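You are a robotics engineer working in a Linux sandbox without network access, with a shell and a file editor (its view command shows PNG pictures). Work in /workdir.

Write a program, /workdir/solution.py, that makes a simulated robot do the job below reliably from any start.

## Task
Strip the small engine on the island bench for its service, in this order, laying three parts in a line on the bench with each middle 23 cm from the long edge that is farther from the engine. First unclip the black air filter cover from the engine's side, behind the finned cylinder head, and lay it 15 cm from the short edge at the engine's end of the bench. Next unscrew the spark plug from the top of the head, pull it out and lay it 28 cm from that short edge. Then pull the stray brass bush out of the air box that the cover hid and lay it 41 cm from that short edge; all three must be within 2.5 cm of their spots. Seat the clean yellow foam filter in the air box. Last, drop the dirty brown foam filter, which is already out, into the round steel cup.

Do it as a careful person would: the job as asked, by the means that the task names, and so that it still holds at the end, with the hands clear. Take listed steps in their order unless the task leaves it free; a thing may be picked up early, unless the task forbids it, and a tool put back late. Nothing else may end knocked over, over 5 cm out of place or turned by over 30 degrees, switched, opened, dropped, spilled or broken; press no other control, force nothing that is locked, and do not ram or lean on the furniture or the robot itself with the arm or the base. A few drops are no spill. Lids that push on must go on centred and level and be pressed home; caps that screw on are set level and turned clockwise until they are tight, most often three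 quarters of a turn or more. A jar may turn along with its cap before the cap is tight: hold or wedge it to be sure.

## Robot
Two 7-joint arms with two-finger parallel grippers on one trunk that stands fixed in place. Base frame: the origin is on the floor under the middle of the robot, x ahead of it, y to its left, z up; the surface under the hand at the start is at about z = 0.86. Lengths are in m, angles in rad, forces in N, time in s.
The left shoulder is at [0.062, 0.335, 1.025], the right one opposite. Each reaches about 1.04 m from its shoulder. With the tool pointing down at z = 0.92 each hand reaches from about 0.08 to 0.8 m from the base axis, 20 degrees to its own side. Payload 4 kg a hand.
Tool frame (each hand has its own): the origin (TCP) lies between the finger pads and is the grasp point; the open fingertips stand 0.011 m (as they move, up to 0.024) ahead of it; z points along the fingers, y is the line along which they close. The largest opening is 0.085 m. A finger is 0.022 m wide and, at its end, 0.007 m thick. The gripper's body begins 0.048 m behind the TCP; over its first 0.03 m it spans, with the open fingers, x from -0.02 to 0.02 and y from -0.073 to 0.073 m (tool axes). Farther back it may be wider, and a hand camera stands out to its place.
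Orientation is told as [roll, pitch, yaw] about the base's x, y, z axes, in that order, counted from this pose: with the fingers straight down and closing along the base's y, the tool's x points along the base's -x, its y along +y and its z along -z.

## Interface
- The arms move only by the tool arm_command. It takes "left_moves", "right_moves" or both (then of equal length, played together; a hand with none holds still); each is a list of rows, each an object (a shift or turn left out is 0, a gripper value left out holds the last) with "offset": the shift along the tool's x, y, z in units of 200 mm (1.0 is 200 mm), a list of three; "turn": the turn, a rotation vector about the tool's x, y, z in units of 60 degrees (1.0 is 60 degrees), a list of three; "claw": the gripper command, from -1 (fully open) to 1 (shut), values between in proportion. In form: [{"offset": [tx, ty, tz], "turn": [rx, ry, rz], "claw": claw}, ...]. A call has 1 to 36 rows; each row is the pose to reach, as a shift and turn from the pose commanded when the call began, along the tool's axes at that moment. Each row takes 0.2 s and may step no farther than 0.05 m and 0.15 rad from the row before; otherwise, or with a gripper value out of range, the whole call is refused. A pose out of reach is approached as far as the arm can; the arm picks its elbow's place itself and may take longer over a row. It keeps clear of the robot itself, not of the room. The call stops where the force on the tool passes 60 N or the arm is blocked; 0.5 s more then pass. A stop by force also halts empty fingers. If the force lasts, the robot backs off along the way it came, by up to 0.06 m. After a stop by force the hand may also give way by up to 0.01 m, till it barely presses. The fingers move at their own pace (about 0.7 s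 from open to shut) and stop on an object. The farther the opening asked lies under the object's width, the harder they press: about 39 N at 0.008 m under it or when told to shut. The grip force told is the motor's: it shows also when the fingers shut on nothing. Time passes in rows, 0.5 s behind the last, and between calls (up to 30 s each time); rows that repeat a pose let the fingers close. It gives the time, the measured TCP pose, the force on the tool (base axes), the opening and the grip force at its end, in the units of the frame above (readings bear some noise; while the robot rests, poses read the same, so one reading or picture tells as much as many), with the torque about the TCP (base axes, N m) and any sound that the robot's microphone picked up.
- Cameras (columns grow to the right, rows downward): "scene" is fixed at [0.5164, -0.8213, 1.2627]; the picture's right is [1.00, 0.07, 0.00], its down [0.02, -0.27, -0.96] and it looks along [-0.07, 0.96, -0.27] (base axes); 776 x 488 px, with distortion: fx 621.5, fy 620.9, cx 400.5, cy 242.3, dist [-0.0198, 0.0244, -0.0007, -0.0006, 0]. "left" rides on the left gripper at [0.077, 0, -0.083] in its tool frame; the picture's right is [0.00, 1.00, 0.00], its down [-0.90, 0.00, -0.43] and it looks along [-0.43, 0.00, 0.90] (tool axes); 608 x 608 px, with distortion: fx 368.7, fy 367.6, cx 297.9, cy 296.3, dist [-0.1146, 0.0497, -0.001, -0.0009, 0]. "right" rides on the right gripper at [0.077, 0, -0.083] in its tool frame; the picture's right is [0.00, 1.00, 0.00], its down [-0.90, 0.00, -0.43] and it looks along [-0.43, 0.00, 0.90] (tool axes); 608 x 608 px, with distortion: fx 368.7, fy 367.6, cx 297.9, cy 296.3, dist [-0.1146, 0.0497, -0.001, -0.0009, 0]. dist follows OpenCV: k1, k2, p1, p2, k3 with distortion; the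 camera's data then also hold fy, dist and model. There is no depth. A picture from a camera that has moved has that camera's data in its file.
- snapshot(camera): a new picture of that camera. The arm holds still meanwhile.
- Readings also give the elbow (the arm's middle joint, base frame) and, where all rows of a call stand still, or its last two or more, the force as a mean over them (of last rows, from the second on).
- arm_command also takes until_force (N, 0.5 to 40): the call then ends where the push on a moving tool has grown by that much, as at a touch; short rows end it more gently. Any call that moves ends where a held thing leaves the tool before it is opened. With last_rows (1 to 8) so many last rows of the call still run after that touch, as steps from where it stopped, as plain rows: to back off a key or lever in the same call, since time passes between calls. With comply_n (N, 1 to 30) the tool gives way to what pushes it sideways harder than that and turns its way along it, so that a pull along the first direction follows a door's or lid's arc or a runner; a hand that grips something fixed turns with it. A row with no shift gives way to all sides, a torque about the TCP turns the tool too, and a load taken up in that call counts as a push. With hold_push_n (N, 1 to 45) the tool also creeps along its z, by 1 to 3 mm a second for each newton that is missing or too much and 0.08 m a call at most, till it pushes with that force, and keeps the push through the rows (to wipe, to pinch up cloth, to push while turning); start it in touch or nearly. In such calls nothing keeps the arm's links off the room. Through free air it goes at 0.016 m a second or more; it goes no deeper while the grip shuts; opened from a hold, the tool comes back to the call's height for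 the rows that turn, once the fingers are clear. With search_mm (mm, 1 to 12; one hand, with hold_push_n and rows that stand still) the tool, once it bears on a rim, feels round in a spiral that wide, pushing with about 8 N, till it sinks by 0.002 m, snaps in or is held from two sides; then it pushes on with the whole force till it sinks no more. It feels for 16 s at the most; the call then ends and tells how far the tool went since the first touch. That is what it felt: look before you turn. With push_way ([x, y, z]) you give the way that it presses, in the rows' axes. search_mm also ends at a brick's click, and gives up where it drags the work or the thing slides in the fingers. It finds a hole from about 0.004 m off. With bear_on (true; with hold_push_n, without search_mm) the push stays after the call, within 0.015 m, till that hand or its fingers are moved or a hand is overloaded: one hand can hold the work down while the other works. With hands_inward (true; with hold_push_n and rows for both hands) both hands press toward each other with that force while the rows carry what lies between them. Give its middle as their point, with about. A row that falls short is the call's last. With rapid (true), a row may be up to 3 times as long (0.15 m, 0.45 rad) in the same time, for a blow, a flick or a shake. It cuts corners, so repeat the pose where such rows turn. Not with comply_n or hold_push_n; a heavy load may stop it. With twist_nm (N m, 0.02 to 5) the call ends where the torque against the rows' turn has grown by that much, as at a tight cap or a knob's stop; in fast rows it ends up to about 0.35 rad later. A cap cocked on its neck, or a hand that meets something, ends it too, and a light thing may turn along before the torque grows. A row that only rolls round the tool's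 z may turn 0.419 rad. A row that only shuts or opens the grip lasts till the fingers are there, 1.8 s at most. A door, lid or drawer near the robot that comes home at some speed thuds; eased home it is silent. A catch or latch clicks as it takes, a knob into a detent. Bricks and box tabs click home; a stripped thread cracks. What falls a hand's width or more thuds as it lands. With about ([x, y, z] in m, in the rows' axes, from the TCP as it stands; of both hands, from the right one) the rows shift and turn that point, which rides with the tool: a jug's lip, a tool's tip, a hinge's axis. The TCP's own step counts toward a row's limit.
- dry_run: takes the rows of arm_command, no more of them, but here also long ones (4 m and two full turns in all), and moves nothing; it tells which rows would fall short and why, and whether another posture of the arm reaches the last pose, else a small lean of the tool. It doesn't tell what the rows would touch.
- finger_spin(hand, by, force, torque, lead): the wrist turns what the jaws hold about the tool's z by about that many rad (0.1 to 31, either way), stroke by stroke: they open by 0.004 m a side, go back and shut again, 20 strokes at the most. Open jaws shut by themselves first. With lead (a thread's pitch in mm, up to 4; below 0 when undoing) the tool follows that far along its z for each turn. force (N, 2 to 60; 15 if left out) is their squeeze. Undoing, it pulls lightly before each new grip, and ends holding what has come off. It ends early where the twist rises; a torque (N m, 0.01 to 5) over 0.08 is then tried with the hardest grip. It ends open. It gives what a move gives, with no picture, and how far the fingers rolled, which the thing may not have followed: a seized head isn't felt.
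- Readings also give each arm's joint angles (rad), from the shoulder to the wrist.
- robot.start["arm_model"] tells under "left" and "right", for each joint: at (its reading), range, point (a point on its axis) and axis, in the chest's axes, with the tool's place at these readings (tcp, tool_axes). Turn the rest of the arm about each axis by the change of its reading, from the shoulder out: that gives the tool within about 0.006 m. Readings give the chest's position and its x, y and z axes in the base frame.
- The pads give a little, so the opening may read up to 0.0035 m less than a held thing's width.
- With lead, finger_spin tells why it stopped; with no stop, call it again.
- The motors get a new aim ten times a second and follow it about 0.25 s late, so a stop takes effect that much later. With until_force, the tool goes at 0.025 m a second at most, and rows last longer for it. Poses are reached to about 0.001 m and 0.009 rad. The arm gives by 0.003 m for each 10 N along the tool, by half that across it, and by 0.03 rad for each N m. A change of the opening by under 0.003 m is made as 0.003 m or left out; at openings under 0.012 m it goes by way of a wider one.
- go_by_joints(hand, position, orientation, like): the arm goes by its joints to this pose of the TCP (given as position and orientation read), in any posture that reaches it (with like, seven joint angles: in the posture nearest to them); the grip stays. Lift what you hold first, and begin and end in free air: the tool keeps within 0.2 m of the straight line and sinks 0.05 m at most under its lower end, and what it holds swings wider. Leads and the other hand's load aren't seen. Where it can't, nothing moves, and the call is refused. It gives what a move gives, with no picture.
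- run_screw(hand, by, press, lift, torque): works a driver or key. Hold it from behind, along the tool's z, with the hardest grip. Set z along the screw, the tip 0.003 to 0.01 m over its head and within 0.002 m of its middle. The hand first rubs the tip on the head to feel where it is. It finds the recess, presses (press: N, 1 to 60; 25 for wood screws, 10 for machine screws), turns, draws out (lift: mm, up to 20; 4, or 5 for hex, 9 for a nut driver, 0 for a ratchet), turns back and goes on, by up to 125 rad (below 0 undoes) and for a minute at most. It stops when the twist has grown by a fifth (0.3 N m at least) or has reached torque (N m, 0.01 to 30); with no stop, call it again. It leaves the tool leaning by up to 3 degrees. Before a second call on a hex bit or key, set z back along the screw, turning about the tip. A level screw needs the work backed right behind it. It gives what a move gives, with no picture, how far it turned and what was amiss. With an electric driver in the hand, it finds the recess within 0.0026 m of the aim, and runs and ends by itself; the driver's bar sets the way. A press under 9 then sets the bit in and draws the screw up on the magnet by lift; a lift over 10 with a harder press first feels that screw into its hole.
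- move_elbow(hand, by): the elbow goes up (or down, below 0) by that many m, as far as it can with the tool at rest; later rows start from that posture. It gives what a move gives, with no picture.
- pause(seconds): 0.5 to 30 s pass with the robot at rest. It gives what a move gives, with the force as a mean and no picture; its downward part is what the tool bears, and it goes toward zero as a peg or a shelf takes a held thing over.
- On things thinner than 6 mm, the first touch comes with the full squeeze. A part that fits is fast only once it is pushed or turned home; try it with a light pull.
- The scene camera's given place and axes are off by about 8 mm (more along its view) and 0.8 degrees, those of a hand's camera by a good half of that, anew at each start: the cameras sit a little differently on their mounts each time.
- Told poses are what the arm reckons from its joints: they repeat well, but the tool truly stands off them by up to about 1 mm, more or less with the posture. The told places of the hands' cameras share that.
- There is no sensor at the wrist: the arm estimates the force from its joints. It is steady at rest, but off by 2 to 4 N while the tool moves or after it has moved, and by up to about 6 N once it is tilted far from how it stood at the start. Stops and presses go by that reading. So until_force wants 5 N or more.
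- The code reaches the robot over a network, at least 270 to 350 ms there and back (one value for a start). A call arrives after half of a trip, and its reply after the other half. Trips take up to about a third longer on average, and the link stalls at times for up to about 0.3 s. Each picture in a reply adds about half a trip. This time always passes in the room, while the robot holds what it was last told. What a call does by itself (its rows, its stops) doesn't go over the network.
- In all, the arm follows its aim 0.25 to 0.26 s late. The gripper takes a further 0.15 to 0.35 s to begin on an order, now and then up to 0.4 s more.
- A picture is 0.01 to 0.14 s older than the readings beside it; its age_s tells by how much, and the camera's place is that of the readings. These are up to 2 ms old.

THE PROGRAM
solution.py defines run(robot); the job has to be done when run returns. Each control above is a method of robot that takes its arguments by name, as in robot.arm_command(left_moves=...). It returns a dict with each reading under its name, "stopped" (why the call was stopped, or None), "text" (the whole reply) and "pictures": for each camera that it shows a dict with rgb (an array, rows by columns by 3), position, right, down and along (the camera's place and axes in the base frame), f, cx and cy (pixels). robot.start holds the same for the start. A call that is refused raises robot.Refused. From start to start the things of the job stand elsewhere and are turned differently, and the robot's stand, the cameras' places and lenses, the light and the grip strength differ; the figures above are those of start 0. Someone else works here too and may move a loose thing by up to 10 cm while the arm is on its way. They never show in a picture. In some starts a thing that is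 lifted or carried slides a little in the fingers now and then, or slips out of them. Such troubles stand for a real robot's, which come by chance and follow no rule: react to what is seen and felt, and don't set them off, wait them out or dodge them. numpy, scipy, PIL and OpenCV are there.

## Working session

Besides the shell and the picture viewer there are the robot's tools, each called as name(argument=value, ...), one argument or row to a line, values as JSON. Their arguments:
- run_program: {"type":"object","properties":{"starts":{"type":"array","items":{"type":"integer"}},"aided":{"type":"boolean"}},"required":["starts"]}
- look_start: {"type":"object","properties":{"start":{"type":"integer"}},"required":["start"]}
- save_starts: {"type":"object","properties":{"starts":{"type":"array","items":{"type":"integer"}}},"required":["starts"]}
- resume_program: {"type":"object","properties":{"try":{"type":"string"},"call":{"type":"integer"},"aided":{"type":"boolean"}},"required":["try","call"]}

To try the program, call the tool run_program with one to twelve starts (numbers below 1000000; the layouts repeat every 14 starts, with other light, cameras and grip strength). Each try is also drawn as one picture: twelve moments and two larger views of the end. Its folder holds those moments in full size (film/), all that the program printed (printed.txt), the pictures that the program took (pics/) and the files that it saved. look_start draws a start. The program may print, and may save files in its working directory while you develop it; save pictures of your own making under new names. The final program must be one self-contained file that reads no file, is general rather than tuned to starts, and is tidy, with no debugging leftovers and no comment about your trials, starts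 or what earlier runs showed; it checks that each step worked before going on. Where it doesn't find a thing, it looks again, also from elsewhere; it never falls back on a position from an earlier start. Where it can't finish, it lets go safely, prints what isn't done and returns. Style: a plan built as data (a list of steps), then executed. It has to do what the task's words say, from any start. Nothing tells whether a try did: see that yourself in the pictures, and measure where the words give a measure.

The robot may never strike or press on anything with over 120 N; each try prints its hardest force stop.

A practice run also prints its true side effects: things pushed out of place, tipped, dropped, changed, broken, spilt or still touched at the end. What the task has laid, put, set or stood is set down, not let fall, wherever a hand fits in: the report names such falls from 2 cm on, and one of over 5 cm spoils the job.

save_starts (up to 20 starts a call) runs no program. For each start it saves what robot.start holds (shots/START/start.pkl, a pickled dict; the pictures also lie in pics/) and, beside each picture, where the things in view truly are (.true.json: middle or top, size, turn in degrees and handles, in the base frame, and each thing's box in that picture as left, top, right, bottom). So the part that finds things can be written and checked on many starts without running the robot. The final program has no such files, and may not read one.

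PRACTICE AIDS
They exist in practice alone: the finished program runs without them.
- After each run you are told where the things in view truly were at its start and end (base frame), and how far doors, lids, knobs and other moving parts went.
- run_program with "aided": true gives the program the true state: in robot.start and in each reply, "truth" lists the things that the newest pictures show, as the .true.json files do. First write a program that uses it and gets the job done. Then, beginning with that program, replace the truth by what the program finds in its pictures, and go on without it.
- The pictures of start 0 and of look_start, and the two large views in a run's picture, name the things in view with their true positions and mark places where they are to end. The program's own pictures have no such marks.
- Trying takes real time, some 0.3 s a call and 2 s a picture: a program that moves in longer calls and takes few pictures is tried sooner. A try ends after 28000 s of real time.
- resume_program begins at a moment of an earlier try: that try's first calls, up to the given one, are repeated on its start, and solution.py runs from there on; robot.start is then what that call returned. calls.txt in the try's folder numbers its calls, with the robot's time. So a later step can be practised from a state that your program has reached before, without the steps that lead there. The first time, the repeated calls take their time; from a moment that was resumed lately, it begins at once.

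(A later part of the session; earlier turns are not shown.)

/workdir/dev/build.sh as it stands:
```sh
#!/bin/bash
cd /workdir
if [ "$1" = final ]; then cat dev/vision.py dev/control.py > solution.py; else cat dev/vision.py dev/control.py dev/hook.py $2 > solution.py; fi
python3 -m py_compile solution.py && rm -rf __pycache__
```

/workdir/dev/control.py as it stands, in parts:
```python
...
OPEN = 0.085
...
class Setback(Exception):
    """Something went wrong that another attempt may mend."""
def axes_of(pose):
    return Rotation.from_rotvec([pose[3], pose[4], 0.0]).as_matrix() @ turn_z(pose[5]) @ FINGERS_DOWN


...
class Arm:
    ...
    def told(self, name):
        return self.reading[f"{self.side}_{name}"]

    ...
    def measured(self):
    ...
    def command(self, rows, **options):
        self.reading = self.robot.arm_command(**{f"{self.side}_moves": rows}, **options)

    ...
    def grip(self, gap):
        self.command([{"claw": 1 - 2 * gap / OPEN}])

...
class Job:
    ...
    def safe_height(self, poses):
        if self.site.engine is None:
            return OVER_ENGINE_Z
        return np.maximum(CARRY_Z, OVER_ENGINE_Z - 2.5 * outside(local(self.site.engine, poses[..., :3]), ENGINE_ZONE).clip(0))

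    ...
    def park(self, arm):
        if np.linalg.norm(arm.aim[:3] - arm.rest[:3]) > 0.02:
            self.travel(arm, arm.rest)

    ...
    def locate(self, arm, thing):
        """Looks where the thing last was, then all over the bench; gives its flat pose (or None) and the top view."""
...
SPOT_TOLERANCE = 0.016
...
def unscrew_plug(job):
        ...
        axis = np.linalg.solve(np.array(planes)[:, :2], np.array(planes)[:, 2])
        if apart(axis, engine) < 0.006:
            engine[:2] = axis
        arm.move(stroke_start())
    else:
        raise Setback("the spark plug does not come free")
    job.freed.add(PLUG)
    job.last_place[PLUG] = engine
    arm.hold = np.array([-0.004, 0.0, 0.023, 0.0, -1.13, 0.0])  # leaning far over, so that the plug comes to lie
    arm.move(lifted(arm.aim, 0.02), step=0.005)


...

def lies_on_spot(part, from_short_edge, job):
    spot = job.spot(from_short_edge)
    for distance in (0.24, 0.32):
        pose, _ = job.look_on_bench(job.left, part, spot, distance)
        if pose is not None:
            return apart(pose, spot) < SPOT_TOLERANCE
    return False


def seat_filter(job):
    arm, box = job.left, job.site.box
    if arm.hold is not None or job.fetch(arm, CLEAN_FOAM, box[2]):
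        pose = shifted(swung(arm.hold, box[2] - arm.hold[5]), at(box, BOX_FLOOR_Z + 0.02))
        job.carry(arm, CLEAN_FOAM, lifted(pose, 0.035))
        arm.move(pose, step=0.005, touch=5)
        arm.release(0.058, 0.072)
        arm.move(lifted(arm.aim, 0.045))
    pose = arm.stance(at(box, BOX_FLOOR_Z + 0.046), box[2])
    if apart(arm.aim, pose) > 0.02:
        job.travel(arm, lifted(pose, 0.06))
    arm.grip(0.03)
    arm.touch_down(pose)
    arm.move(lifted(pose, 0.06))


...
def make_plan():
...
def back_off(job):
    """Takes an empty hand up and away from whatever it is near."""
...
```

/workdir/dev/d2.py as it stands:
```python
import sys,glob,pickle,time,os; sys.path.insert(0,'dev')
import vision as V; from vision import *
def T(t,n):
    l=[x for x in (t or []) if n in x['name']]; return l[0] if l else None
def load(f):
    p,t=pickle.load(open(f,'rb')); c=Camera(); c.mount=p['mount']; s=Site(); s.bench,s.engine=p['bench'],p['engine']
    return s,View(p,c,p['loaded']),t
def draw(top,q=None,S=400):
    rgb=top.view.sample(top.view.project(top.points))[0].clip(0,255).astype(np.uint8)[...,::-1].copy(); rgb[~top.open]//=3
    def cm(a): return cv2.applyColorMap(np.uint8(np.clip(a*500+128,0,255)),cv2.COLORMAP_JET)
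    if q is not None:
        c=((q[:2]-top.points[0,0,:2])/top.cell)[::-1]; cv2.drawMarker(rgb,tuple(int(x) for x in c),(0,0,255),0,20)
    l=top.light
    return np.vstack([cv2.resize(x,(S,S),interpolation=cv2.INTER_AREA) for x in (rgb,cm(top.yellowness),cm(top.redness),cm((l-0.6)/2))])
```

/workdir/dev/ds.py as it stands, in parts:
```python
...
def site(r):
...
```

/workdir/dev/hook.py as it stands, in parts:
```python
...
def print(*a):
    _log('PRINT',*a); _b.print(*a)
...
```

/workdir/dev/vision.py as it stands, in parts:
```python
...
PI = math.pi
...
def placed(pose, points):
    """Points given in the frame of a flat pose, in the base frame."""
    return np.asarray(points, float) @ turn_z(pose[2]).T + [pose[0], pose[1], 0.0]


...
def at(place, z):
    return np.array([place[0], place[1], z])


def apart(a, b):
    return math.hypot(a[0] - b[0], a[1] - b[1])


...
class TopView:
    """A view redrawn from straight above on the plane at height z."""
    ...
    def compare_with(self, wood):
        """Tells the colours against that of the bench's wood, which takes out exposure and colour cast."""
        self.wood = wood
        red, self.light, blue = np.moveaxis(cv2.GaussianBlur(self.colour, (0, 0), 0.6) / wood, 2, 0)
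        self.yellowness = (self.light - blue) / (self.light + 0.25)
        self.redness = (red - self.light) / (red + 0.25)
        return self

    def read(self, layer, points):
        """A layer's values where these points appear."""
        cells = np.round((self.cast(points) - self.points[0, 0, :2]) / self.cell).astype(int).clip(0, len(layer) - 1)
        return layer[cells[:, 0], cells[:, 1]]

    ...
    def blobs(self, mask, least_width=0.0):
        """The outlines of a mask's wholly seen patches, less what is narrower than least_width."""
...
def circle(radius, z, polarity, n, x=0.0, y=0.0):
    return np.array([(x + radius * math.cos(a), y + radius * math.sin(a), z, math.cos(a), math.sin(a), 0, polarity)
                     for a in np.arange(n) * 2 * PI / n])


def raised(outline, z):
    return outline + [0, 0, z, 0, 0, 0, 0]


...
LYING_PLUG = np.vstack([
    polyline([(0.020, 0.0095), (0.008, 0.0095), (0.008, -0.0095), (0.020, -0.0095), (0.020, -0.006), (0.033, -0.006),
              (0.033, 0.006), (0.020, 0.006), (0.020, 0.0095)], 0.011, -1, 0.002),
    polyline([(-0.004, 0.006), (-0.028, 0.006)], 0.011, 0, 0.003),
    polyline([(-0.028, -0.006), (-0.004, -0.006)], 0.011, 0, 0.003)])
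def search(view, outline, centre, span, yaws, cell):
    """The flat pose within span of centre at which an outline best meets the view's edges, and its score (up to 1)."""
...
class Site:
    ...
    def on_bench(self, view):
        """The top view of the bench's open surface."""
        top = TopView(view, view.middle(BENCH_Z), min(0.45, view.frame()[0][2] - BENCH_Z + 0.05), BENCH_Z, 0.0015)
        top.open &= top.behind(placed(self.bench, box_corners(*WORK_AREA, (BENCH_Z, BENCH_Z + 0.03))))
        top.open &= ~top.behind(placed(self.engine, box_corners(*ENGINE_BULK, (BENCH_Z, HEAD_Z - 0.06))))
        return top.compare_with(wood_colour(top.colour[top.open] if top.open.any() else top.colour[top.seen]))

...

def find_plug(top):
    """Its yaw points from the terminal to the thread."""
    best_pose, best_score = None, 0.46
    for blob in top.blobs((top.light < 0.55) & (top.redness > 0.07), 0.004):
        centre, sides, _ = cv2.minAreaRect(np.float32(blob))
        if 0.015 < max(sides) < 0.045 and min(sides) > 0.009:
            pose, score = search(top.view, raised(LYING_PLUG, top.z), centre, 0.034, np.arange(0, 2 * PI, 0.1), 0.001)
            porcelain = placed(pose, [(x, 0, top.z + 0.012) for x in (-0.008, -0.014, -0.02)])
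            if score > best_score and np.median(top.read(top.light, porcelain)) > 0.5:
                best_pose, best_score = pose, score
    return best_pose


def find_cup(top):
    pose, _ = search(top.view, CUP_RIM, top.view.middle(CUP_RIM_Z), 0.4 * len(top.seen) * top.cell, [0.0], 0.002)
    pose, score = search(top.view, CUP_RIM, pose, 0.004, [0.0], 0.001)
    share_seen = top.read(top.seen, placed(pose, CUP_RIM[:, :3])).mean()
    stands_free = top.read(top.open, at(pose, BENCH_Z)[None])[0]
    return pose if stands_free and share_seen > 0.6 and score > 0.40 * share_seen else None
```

```bash
cd /workdir; grep -n "slipped" -B8 -A14 runs/008_start104/log.txt | sed -E 's/ q \[[^]]*\]//' | cut -c1-330
```

```text
89-82 strip/pull_bush/take/grip l t 178.1 [0.5261, 0.3056, 1.107] [0.014, 0.249, 3.141] F [1.3, -0.7, -0.3] gap 0.0379 0.0  
90-83 strip/pull_bush/take/move l t 179.3 [0.5264, 0.3061, 1.0574] [0.014, 0.248, 3.142] F [1.5, -0.3, -0.9] gap 0.0379 0.1  
91-84 strip/pull_bush/take/lower/move l t 181.8 [0.5261, 0.3057, 1.0168] [0.014, 0.248, 3.142] F [-0.2, -1.2, 1.4] gap 0.0379 0.0  
92-85 strip/pull_bush/take/grip l t 183.4 [0.5262, 0.3059, 1.0174] [0.014, 0.249, 3.141] F [-0.2, -1.5, 1.3] gap 0.0256 38.9  
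93-86 truth [('air filte', [0.35, -0.1, 0.876], 0), ('sooty spa', [0.485, -0.093, 0.87], 90), ('bronze bu', [0.53, 0.305, 1.045], 0), ('new foam ', [0.32, 0.05, 0.872], None), ('dirty foa', [0.72, -0.2, 0.872], None), ('steel par', [0.571, -0.218, 0.885], 0)]
94-86 strip/pull_bush/move l t 184.9 [0.5262, 0.3058, 1.0675] [0.014, 0.248, 3.142] F [1.4, -2.0, -1.0] gap 0.0256 39.3  
95-87 truth [('air filte', [0.35, -0.1, 0.876], 0), ('sooty spa', [0.485, -0.093, 0.87], 90), ('bronze bu', [0.597, -0.025, 0.866], 0), ('new foam ', [0.32, 0.05, 0.872], None), ('dirty foa', [0.72, -0.2, 0.872], None), ('steel par', [0.571, -0.218, 0.885], 0)]
96-87 strip/set_down/carry/travel/move l t 189.3 [0.6036, -0.071, 0.9649] [0.012, 0.246, 2.583] F [1.9, 0.2, -0.1] gap 0.0 31.6 stopped in row 19 (left hand): the held thing left the tool; the commanded pose is now the measured one 
97:PRINT pull out the brass bush and lay it on its spot: it slipped out of the fingers
98-88 _run_code/back_off/move l t 190.4 [0.6036, -0.0707, 0.9648] [0.012, 0.246, 2.585] F [2.2, -0.6, -0.4] gap 0.0 31.4  
99-89 strip/fetch/locate/look_on_bench/look_at/travel/move l t 192.6 [0.5232, -0.0122, 1.0587] [-0.002, 0.251, 2.503] F [2.7, -1.1, -0.5] gap 0.0 31.3  
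100-90 strip/fetch/locate/look_on_bench/look_at/look/grip l t 194.5 [0.5234, -0.012, 1.0583] [-0.002, 0.253, 2.503] F [1.8, -0.3, 0.3] gap 0.0852 0.0  
101-91 strip/fetch/locate/look_on_bench/look_at/look SNAP [('air filte', [0.35, -0.1, 0.876], 0), ('sooty spa', [0.485, -0.093, 0.87], 90), ('bronze bu', [0.597, -0.025, 0.866], 0), ('new foam ', [0.32, 0.05, 0.872], None), ('dirty foa', [0.72, -0.2, 0.872], None), ('steel par', [0.571, -0.218, 0.885], 0)]
102-92 strip/fetch/travel/move l t 196.7 [0.5948, -0.0215, 0.9691] [-0.049, 0.239, 2.344] F [1.9, -0.3, 0.4] gap 0.0852 0.0  
103-93 _run_code/strip/fetch/look SNAP [('air filte', [0.35, -0.1, 0.876], 0), ('sooty spa', [0.485, -0.093, 0.87], 90), ('bronze bu', [0.597, -0.025, 0.866], 0), ('new foam ', [0.32, 0.05, 0.872], None), ('dirty foa', [0.72, -0.2, 0.872], None), ('steel par', [0.571, -0.218, 0.885], 0)]
104-94 strip/fetch/take/grip l t 199.1 [0.5947, -0.0204, 0.969] [-0.054, 0.244, 2.344] F [2.1, -0.8, -0.7] gap 0.0379 0.0  
105-95 strip/fetch/take/move l t 200.3 [0.5936, -0.0201, 0.9283] [-0.054, 0.244, 2.344] F [2.1, -0.7, -0.1] gap 0.0379 0.0  
106-96 strip/fetch/take/lower/move l t 202.8 [0.5941, -0.021, 0.8892] [-0.054, 0.244, 2.335] F [0.4, -0.9, 0.7] gap 0.0379 0.1  
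107-97 strip/fetch/take/grip l t 204.4 [0.5938, -0.0212, 0.889] [-0.054, 0.244, 2.335] F [-0.1, -0.8, 1.3] gap 0.0256 38.6  
108-98 truth [('air filte', [0.35, -0.1, 0.876], 0), ('sooty spa', [0.485, -0.093, 0.87], 90), ('bronze bu', [0.612, -0.1, 0.917], 0), ('new foam ', [0.32, 0.05, 0.872], None), ('dirty foa', [0.72, -0.2, 0.872], None), ('steel par', [0.571, -0.218, 0.885], 0)]
109-98 strip/set_down/carry/travel/move l t 206.8 [0.6078, -0.0965, 0.9396] [-0.051, 0.25, 2.262] F [2.2, -1.4, 0.0] gap 0.0256 38.8  
110-99 strip/set_down/touch_down/move l t 208.0 [0.6072, -0.0958, 0.907] [-0.056, 0.241, 2.26] F [1.1, -0.2, -0.3] gap 0.0256 38.9  
111-100 truth [('air filte', [0.35, -0.1, 0.876], 0), ('sooty spa', [0.485, -0.093, 0.87], 90), ('bronze bu', [0.612, -0.1, 0.866], 1), ('new foam ', [0.32, 0.05, 0.872], None), ('dirty foa', [0.72, -0.2, 0.872], None), ('steel par', [0.571, -0.218, 0.885], 0)]
```

```bash
cd /workdir; cat > dev/show.py <<'E'
import sys; sys.path.insert(0,'dev')
from d2 import *
fn=getattr(V,'find_'+sys.argv[1]); ims=[]; S=int(os.environ.get('S',380)); R=int(os.environ.get('R',1))
for f in sys.argv[2:]:
    f=f if f.endswith('pkl') else 'runs/'+f.replace('_s','_start')+'.pkl'
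    s,v,t=load(f); top=s.on_bench(v); q=fn(top); print(f,q,[(x['name'],x['centre']) for x in t or [] if q is not None and 'centre' in x and apart(x['centre'],q)<0.06])
    ims.append(draw(top,q,S)[:R*S])
cv2.imwrite('z.png',np.hstack(ims) if R>1 else np.vstack([np.hstack((ims+[ims[0]*0]*4)[i:i+4]) for i in range(0,len(ims),4)]))
E
python3 dev/show.py plug 008_s102/124_l 008_s104/093_l 008_s104/167_l 008_s106/216_l; cp z.png z1.png; python3 dev/show.py cup 008_s101/078_l 008_s101/140_l; cp z.png z2.png;  python3 dev/show.py bush 008_s102/130_l; python3 -c "
import cv2,numpy as np
a,b,c=[cv2.imread(f) for f in ('z1.png','z2.png','z.png')]; b[:,760:1140]=c[:,:380]; cv2.imwrite('z.png',np.vstack([a,b]))"
```

```text
runs/008_start102/124_l.pkl [0.77020609 0.01255306 3.1       ] []
runs/008_start104/093_l.pkl [ 0.51318564 -0.12226726  2.1       ] [('sooty spark plug', [0.485, -0.093, 0.87])]
runs/008_start104/167_l.pkl [ 0.51683091 -0.12161914  2.2       ] [('sooty spark plug', [0.485, -0.093, 0.87])]
runs/008_start106/216_l.pkl None []
runs/008_start101/078_l.pkl [ 0.39721281 -0.2019842   0.        ] [('steel parts cup', [0.378, -0.23, 0.885])]
runs/008_start101/140_l.pkl [ 0.39800462 -0.19993566  0.        ] [('dirty foam air filter', [0.377, -0.23, 0.875]), ('steel parts cup', [0.378, -0.23, 0.885])]
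runs/008_start102/130_l.pkl None []
```

View /workdir/z.png

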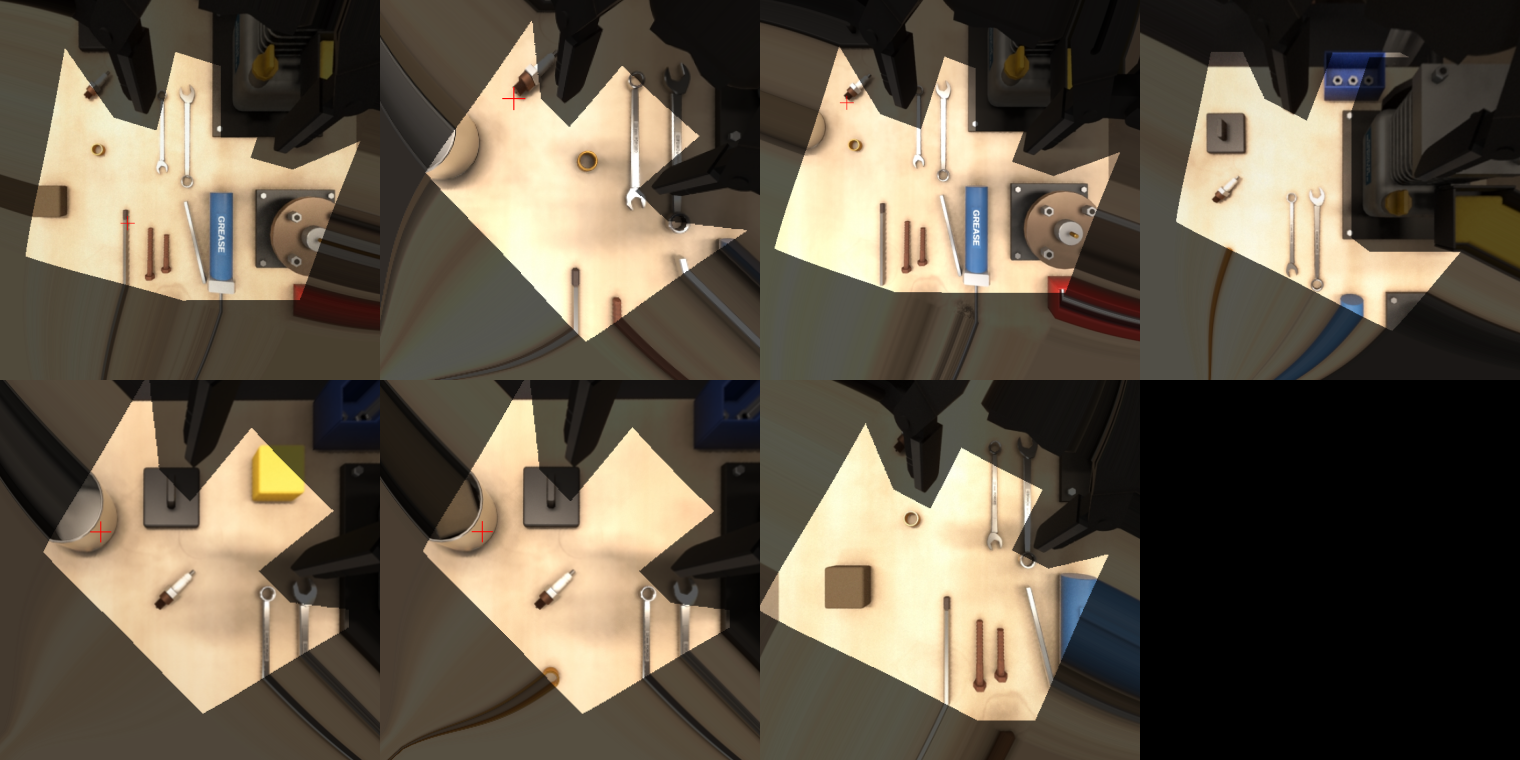

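```bash
cd /workdir; python3 - <<'E'
import sys; sys.path.insert(0,'dev')
from d2 import *
L=[]
for f in sorted(glob.glob('runs/008_*/*.pkl')):
    s,v,t=load(f); o=T(t,'bush')
    if s.bench is None or o is None or o['centre'][2]>0.87: continue
    top=s.on_bench(v)
    P=placed([*o['centre'][:2],0],circle(0.02,0.86,0,16)[:,:3])
    if not top.read(top.seen,P).all() or apart(o['centre'],top.points[len(top.points)//2,len(top.points)//2])>0.22: continue
    c=TopView(v,o['centre'],0.025,0.86,0.0015).compare_with(top.wood)
    L.append((np.percentile(c.yellowness,88),f,c))
L.sort(key=lambda x:x[0]); print([(round(float(x[0]),2),x[1][9:]) for x in L[:12]],len(L))
sel=L[:3]+L[4:40:5]
cv2.imwrite('z.png',np.hstack([draw(x[2],None,150) for x in sel]))
E
```

```text
[(0.03, 'start102/220_l.pkl'), (0.04, 'start102/190_l.pkl'), (0.04, 'start102/160_l.pkl'), (0.04, 'start102/130_l.pkl'), (0.08, 'start105/160_l.pkl'), (0.08, 'start105/190_l.pkl'), (0.08, 'start105/130_l.pkl'), (0.12, 'start104/091_l.pkl'), (0.12, 'start104/106_l.pkl'), (0.12, 'start102/136_l.pkl'), (0.12, 'start104/155_l.pkl'), (0.12, 'start102/094_l.pkl')] 97
```

View /workdir/z.png

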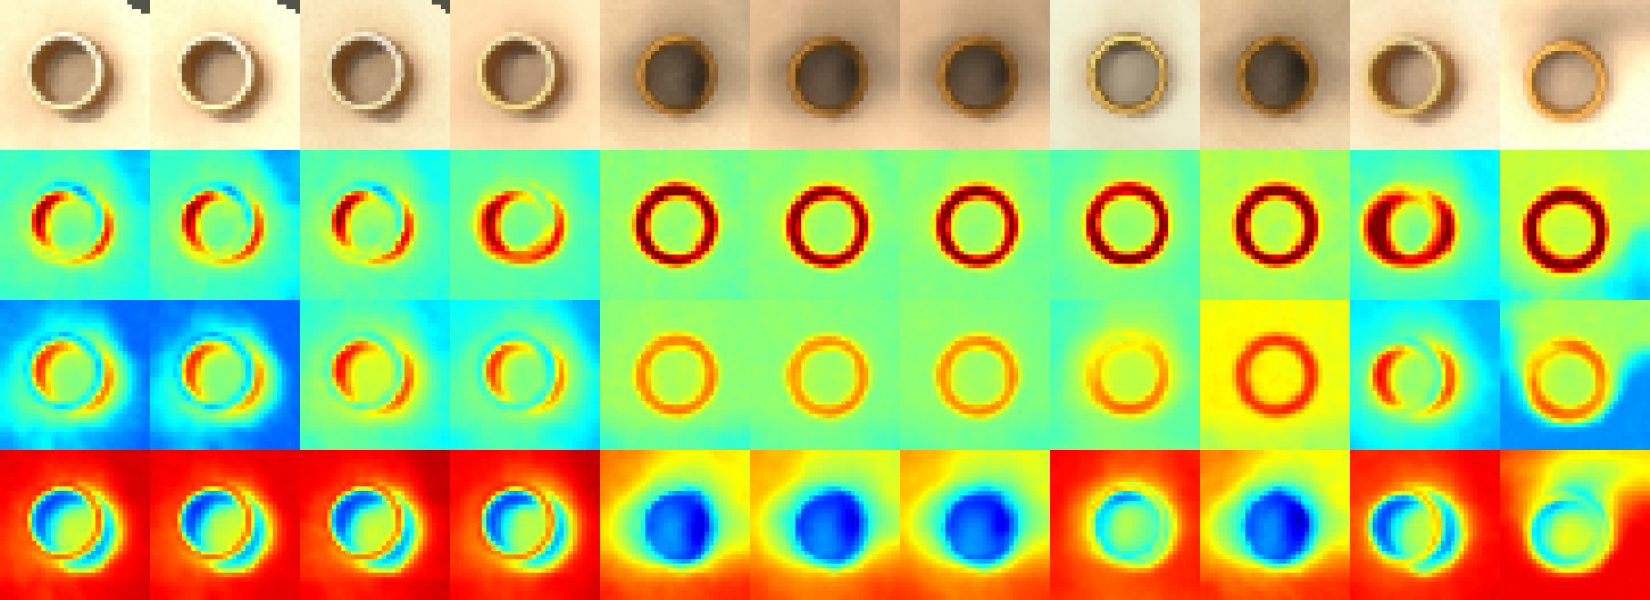

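```bash
cd /workdir; cat > dev/slide.py <<'E'
import sys,glob,re,ast,numpy as np
from scipy.spatial.transform import Rotation as Ro
for r in sorted(sum([glob.glob(p) for p in sys.argv[1:]],[])):
    L=open(r+'/log.txt').read().split('\n'); tr=None; H={}; pos={}; out=[]
    for l in L:
        w=l.split(' ')
        if l.startswith('PRINT') and 'job is done' not in l: out.append('P:'+l[6:22]+'..'+l[-26:])
        if len(w)>2 and (w[1]=='truth' or w[2]=='SNAP'):
            t=ast.literal_eval(l[l.index('['):]); tr=t if w[1]=='truth' else None
            for n,c,_ in t:
                if n in('new foam ','dirty foa','steel par') and c[2]<0.89:
                    if n in pos and np.hypot(*np.subtract(c,pos[n])[:2])>0.006 and n not in H: out.append(f'MOVED {n} {pos[n]}->{c} call {w[0]}')
                    pos[n]=c
        elif tr and ' t ' in l:
            a=re.findall(r'\[[^\]]*\]',l); p,o=[np.array(ast.literal_eval(x)) for x in a[:2]]
            A=Ro.from_euler('xyz',o).as_matrix()@np.diag([-1,1,-1.])
            n,c,tilt=min(tr,key=lambda x:np.linalg.norm(x[1]-p)) if tr else (0,0,0)
            if 'left the tool' in l: out.append(f'SLIP call {w[0]} {w[1][-40:]} tcp {p.round(3).tolist()} nearest {n} {c} {tilt}')
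            elif np.linalg.norm(c-p)<0.06: H.setdefault(n,[]).append(((c-p)@A*1000,w[0]))
            tr=None
    for n,l in H.items():
        a=np.array([x[0] for x in l]); d=a-a[0]
        if np.abs(d).max()>2.5 and not(n.startswith('sooty') and np.abs(d[:-1]).max()<2.5): out.append(f'{n}:'+' '.join(f'{x[1]}{np.round(x[0]).astype(int).tolist()}'.replace(' ','') for x in l))
    print(r[5:],*out,sep='\n    ')
E
python3 dev/slide.py 'runs/008_*' | grep -v "not right"
```

```text
008_start100
008_start101
008_start102
    bronze bu:85[-1,0,23] 86[-1,1,25] 88[-1,1,25]
008_start103
    air filte:26[-1,0,23] 27[-1,0,28] 30[-2,0,28] 31[-1,0,28]
    sooty spa:68[0,0,6] 69[-1,0,9] 70[0,0,9] 72[0,0,8]
008_start104
    SLIP call 87 strip/set_down/carry/travel/move tcp [0.604, -0.071, 0.965] nearest bronze bu [0.597, -0.025, 0.866] 0
    P:pull out the bra..slipped out of the fingers
    air filte:27[-1,0,23] 28[-1,0,26] 31[-1,0,26]
008_start105
008_start106
    P:Not done: seat t.. filter into the steel cup
008_start107
008_start108
008_start109
```

```bash
cd /workdir; cp dev/control.py dev/control_v1.py; cp dev/vision.py dev/vision_v1.py; python3 - <<'E'
s=open('dev/vision.py').read()
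old=s[s.index("def find_plug(top):"):s.index("def find_cup(top):")]
new='''def find_plug(top):
    """Its yaw points from the terminal to the thread."""
    best_pose, best_score = None, 0.46
    for blob in top.blobs((top.light < 0.55) & (top.redness > 0.07), 0.004):
        centre, sides, _ = cv2.minAreaRect(np.float32(blob))
        if not (0.015 < max(sides) < 0.045 and min(sides) > 0.009):
            continue
        pose, score = search(top.view, raised(LYING_PLUG, top.z), centre, 0.034, np.arange(0, 2 * PI, 0.1), 0.001)
        porcelain = placed(pose, [(x, 0, top.z + 0.012) for x in (-0.008, -0.014, -0.02)])
        soot = placed(pose, [(0.014, y, top.z + 0.012) for y in (-0.006, 0.006)])
        if score > best_score and top.read(top.seen, porcelain).all() and \\
                top.read(top.light, soot).max() < 0.55 < np.median(top.read(top.light, porcelain)):
            best_pose, best_score = pose, score
    return best_pose


'''
s=s.replace(old,new)
open('dev/vision.py','w').write(s)
E
python3 dev/t8.py 'runs/008_*,old' spark
```

```text
spark 111 err [2.3 4.5 8.2] bad [('old/006_s13_41_cup0', 8), ('old/006_s13_44_cup3', 6), ('old/006_s7_41_cup0', 8), ('old/006_s7_44_cup3', 7), ('008_s105/207_r', 5)]
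   false 5 ['008_s104/093_l', '008_s104/167_l', '008_s104/197_l', '008_s104/227_l', '008_s106/130_l']
   miss 1 ['008_s106/216_l']
box bush 10 err [1.4 2.2 2.6] bad []
box new foam 49 err [1.5 1.7 2.6] bad []
```

```bash
cd /workdir; python3 - <<'E'
s=open('dev/control.py').read()
s=s.replace("np.array([-0.004, 0.0, 0.023, 0.0, -1.13, 0.0])","np.array([0.001, 0.0, 0.023, 0.0, -1.13, 0.0])")
old=s[s.index("def lies_on_spot("):s.index("def seat_filter(")]
s=s.replace(old,'''def lies_on_spot(part, from_short_edge, job):
    spot = job.last_place[part] = job.spot(from_short_edge)
    pose, _ = job.locate(job.left, part)
    return pose is not None and apart(pose, spot) < SPOT_TOLERANCE


''')
open('dev/control.py','w').write(s)
E
cat > dev/drops.py <<'E'


# ---- dev: simulated drops
import random as _rd
_carry=Job.carry; _D={}; _rng=_rd.Random()
def _drop_carry(self,arm,thing,goal):
    if thing not in _D:
        _D[thing]=1
        if not _rng.seeded: _rng.seed(str(arm.robot.start['right_position'])+str(arm.robot.start['pictures']['left']['rgb'][:3,:30].tolist())+_SALT); _rng.seeded=True
        if _rng.random()<_P.get(thing.name.split()[-1] if thing.name[0] not in 'cd' else thing.name.split()[0],0):
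            self.park(self.right if arm is self.left else self.left)
            path = np.linspace(arm.aim, goal, math.ceil(apart(arm.aim, goal) / 0.03) + 2)
            path[:, 2] = np.maximum(path[:, 2], self.safe_height(path))
            P=[arm.aim]
            for p in list(path)+[goal]:
                n=max(np.linalg.norm((p-P[-1])[:3])/0.04,(np.linalg.norm((p-P[-1])[3:5])+abs((p-P[-1])[5]))/0.14)
                P+=list(np.linspace(P[-1],p,math.ceil(n-1e-3)+1)[1:])
            k=int(_rng.uniform(*_F)*len(P)); part=(P+[P[-1]]*3)[1:k+4]; ax=axes_of(arm.aim); g=arm.told('finger_gap')
            rows=[{"offset": list((p[:3]-arm.aim[:3])@ax/0.2),"turn": list(Rotation.from_matrix(ax.T@axes_of(p)).as_rotvec()/(PI/3))} for p in part]
            rows[k]['claw']=1-2*min(OPEN,max(g+0.012,thing.width+0.014))/OPEN
            arm.command(rows[-36:]); arm.aim=arm.measured(); arm.hold=None
            arm.grip(thing.squeeze); o=arm.robot.snapshot(camera=arm.side); o2=arm.robot.r.snapshot(camera='scene')
            key={'air':'filter cover','spark':'spark','brass':'bush','clean':'new foam','dirty':'dirty'}[thing.name.split()[0]]
            tt=[(np.round(np.subtract(x['centre'],at(self.site.engine,0)),3).tolist(),x.get('tilt')) for x in o2.get('truth',[])+o.get('truth',[]) if key in x['name']][:1]
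            print('DROP',thing.name,f'{k}/{len(P)}','from',np.round(P[min(k+1,len(P)-1)][:3]-at(self.site.engine,0),3).tolist(),'to',tt)
            self.last_place[thing]=arm.aim
            raise Setback('it slipped out of the fingers')
    _carry(self,arm,thing,goal)
_rng.seeded=False
Job.carry=_drop_carry
E
cat > /tmp/x.py <<'E'
_P={'cover':0.0,'plug':1,'bush':0.7,'clean':1,'dirty':1}; _F=(0,1); _SALT='a'
ATTEMPTS=2
_co=carry_out
def carry_out(job,step):
    r=_co(job,step)
    if not r: print('FAILED',step.what); step.check.__class__
    return True
def _run(robot):
    job, plan = Job(robot), make_plan()
    for step in plan: carry_out(job,step); back_off(job)
E
cat dev/drops.py /tmp/x.py | sed "s/'cover':0.0/'cover':0.6/" > /tmp/extra.py; dev/build.sh dev /tmp/extra.py
```

```text
(no output)
```

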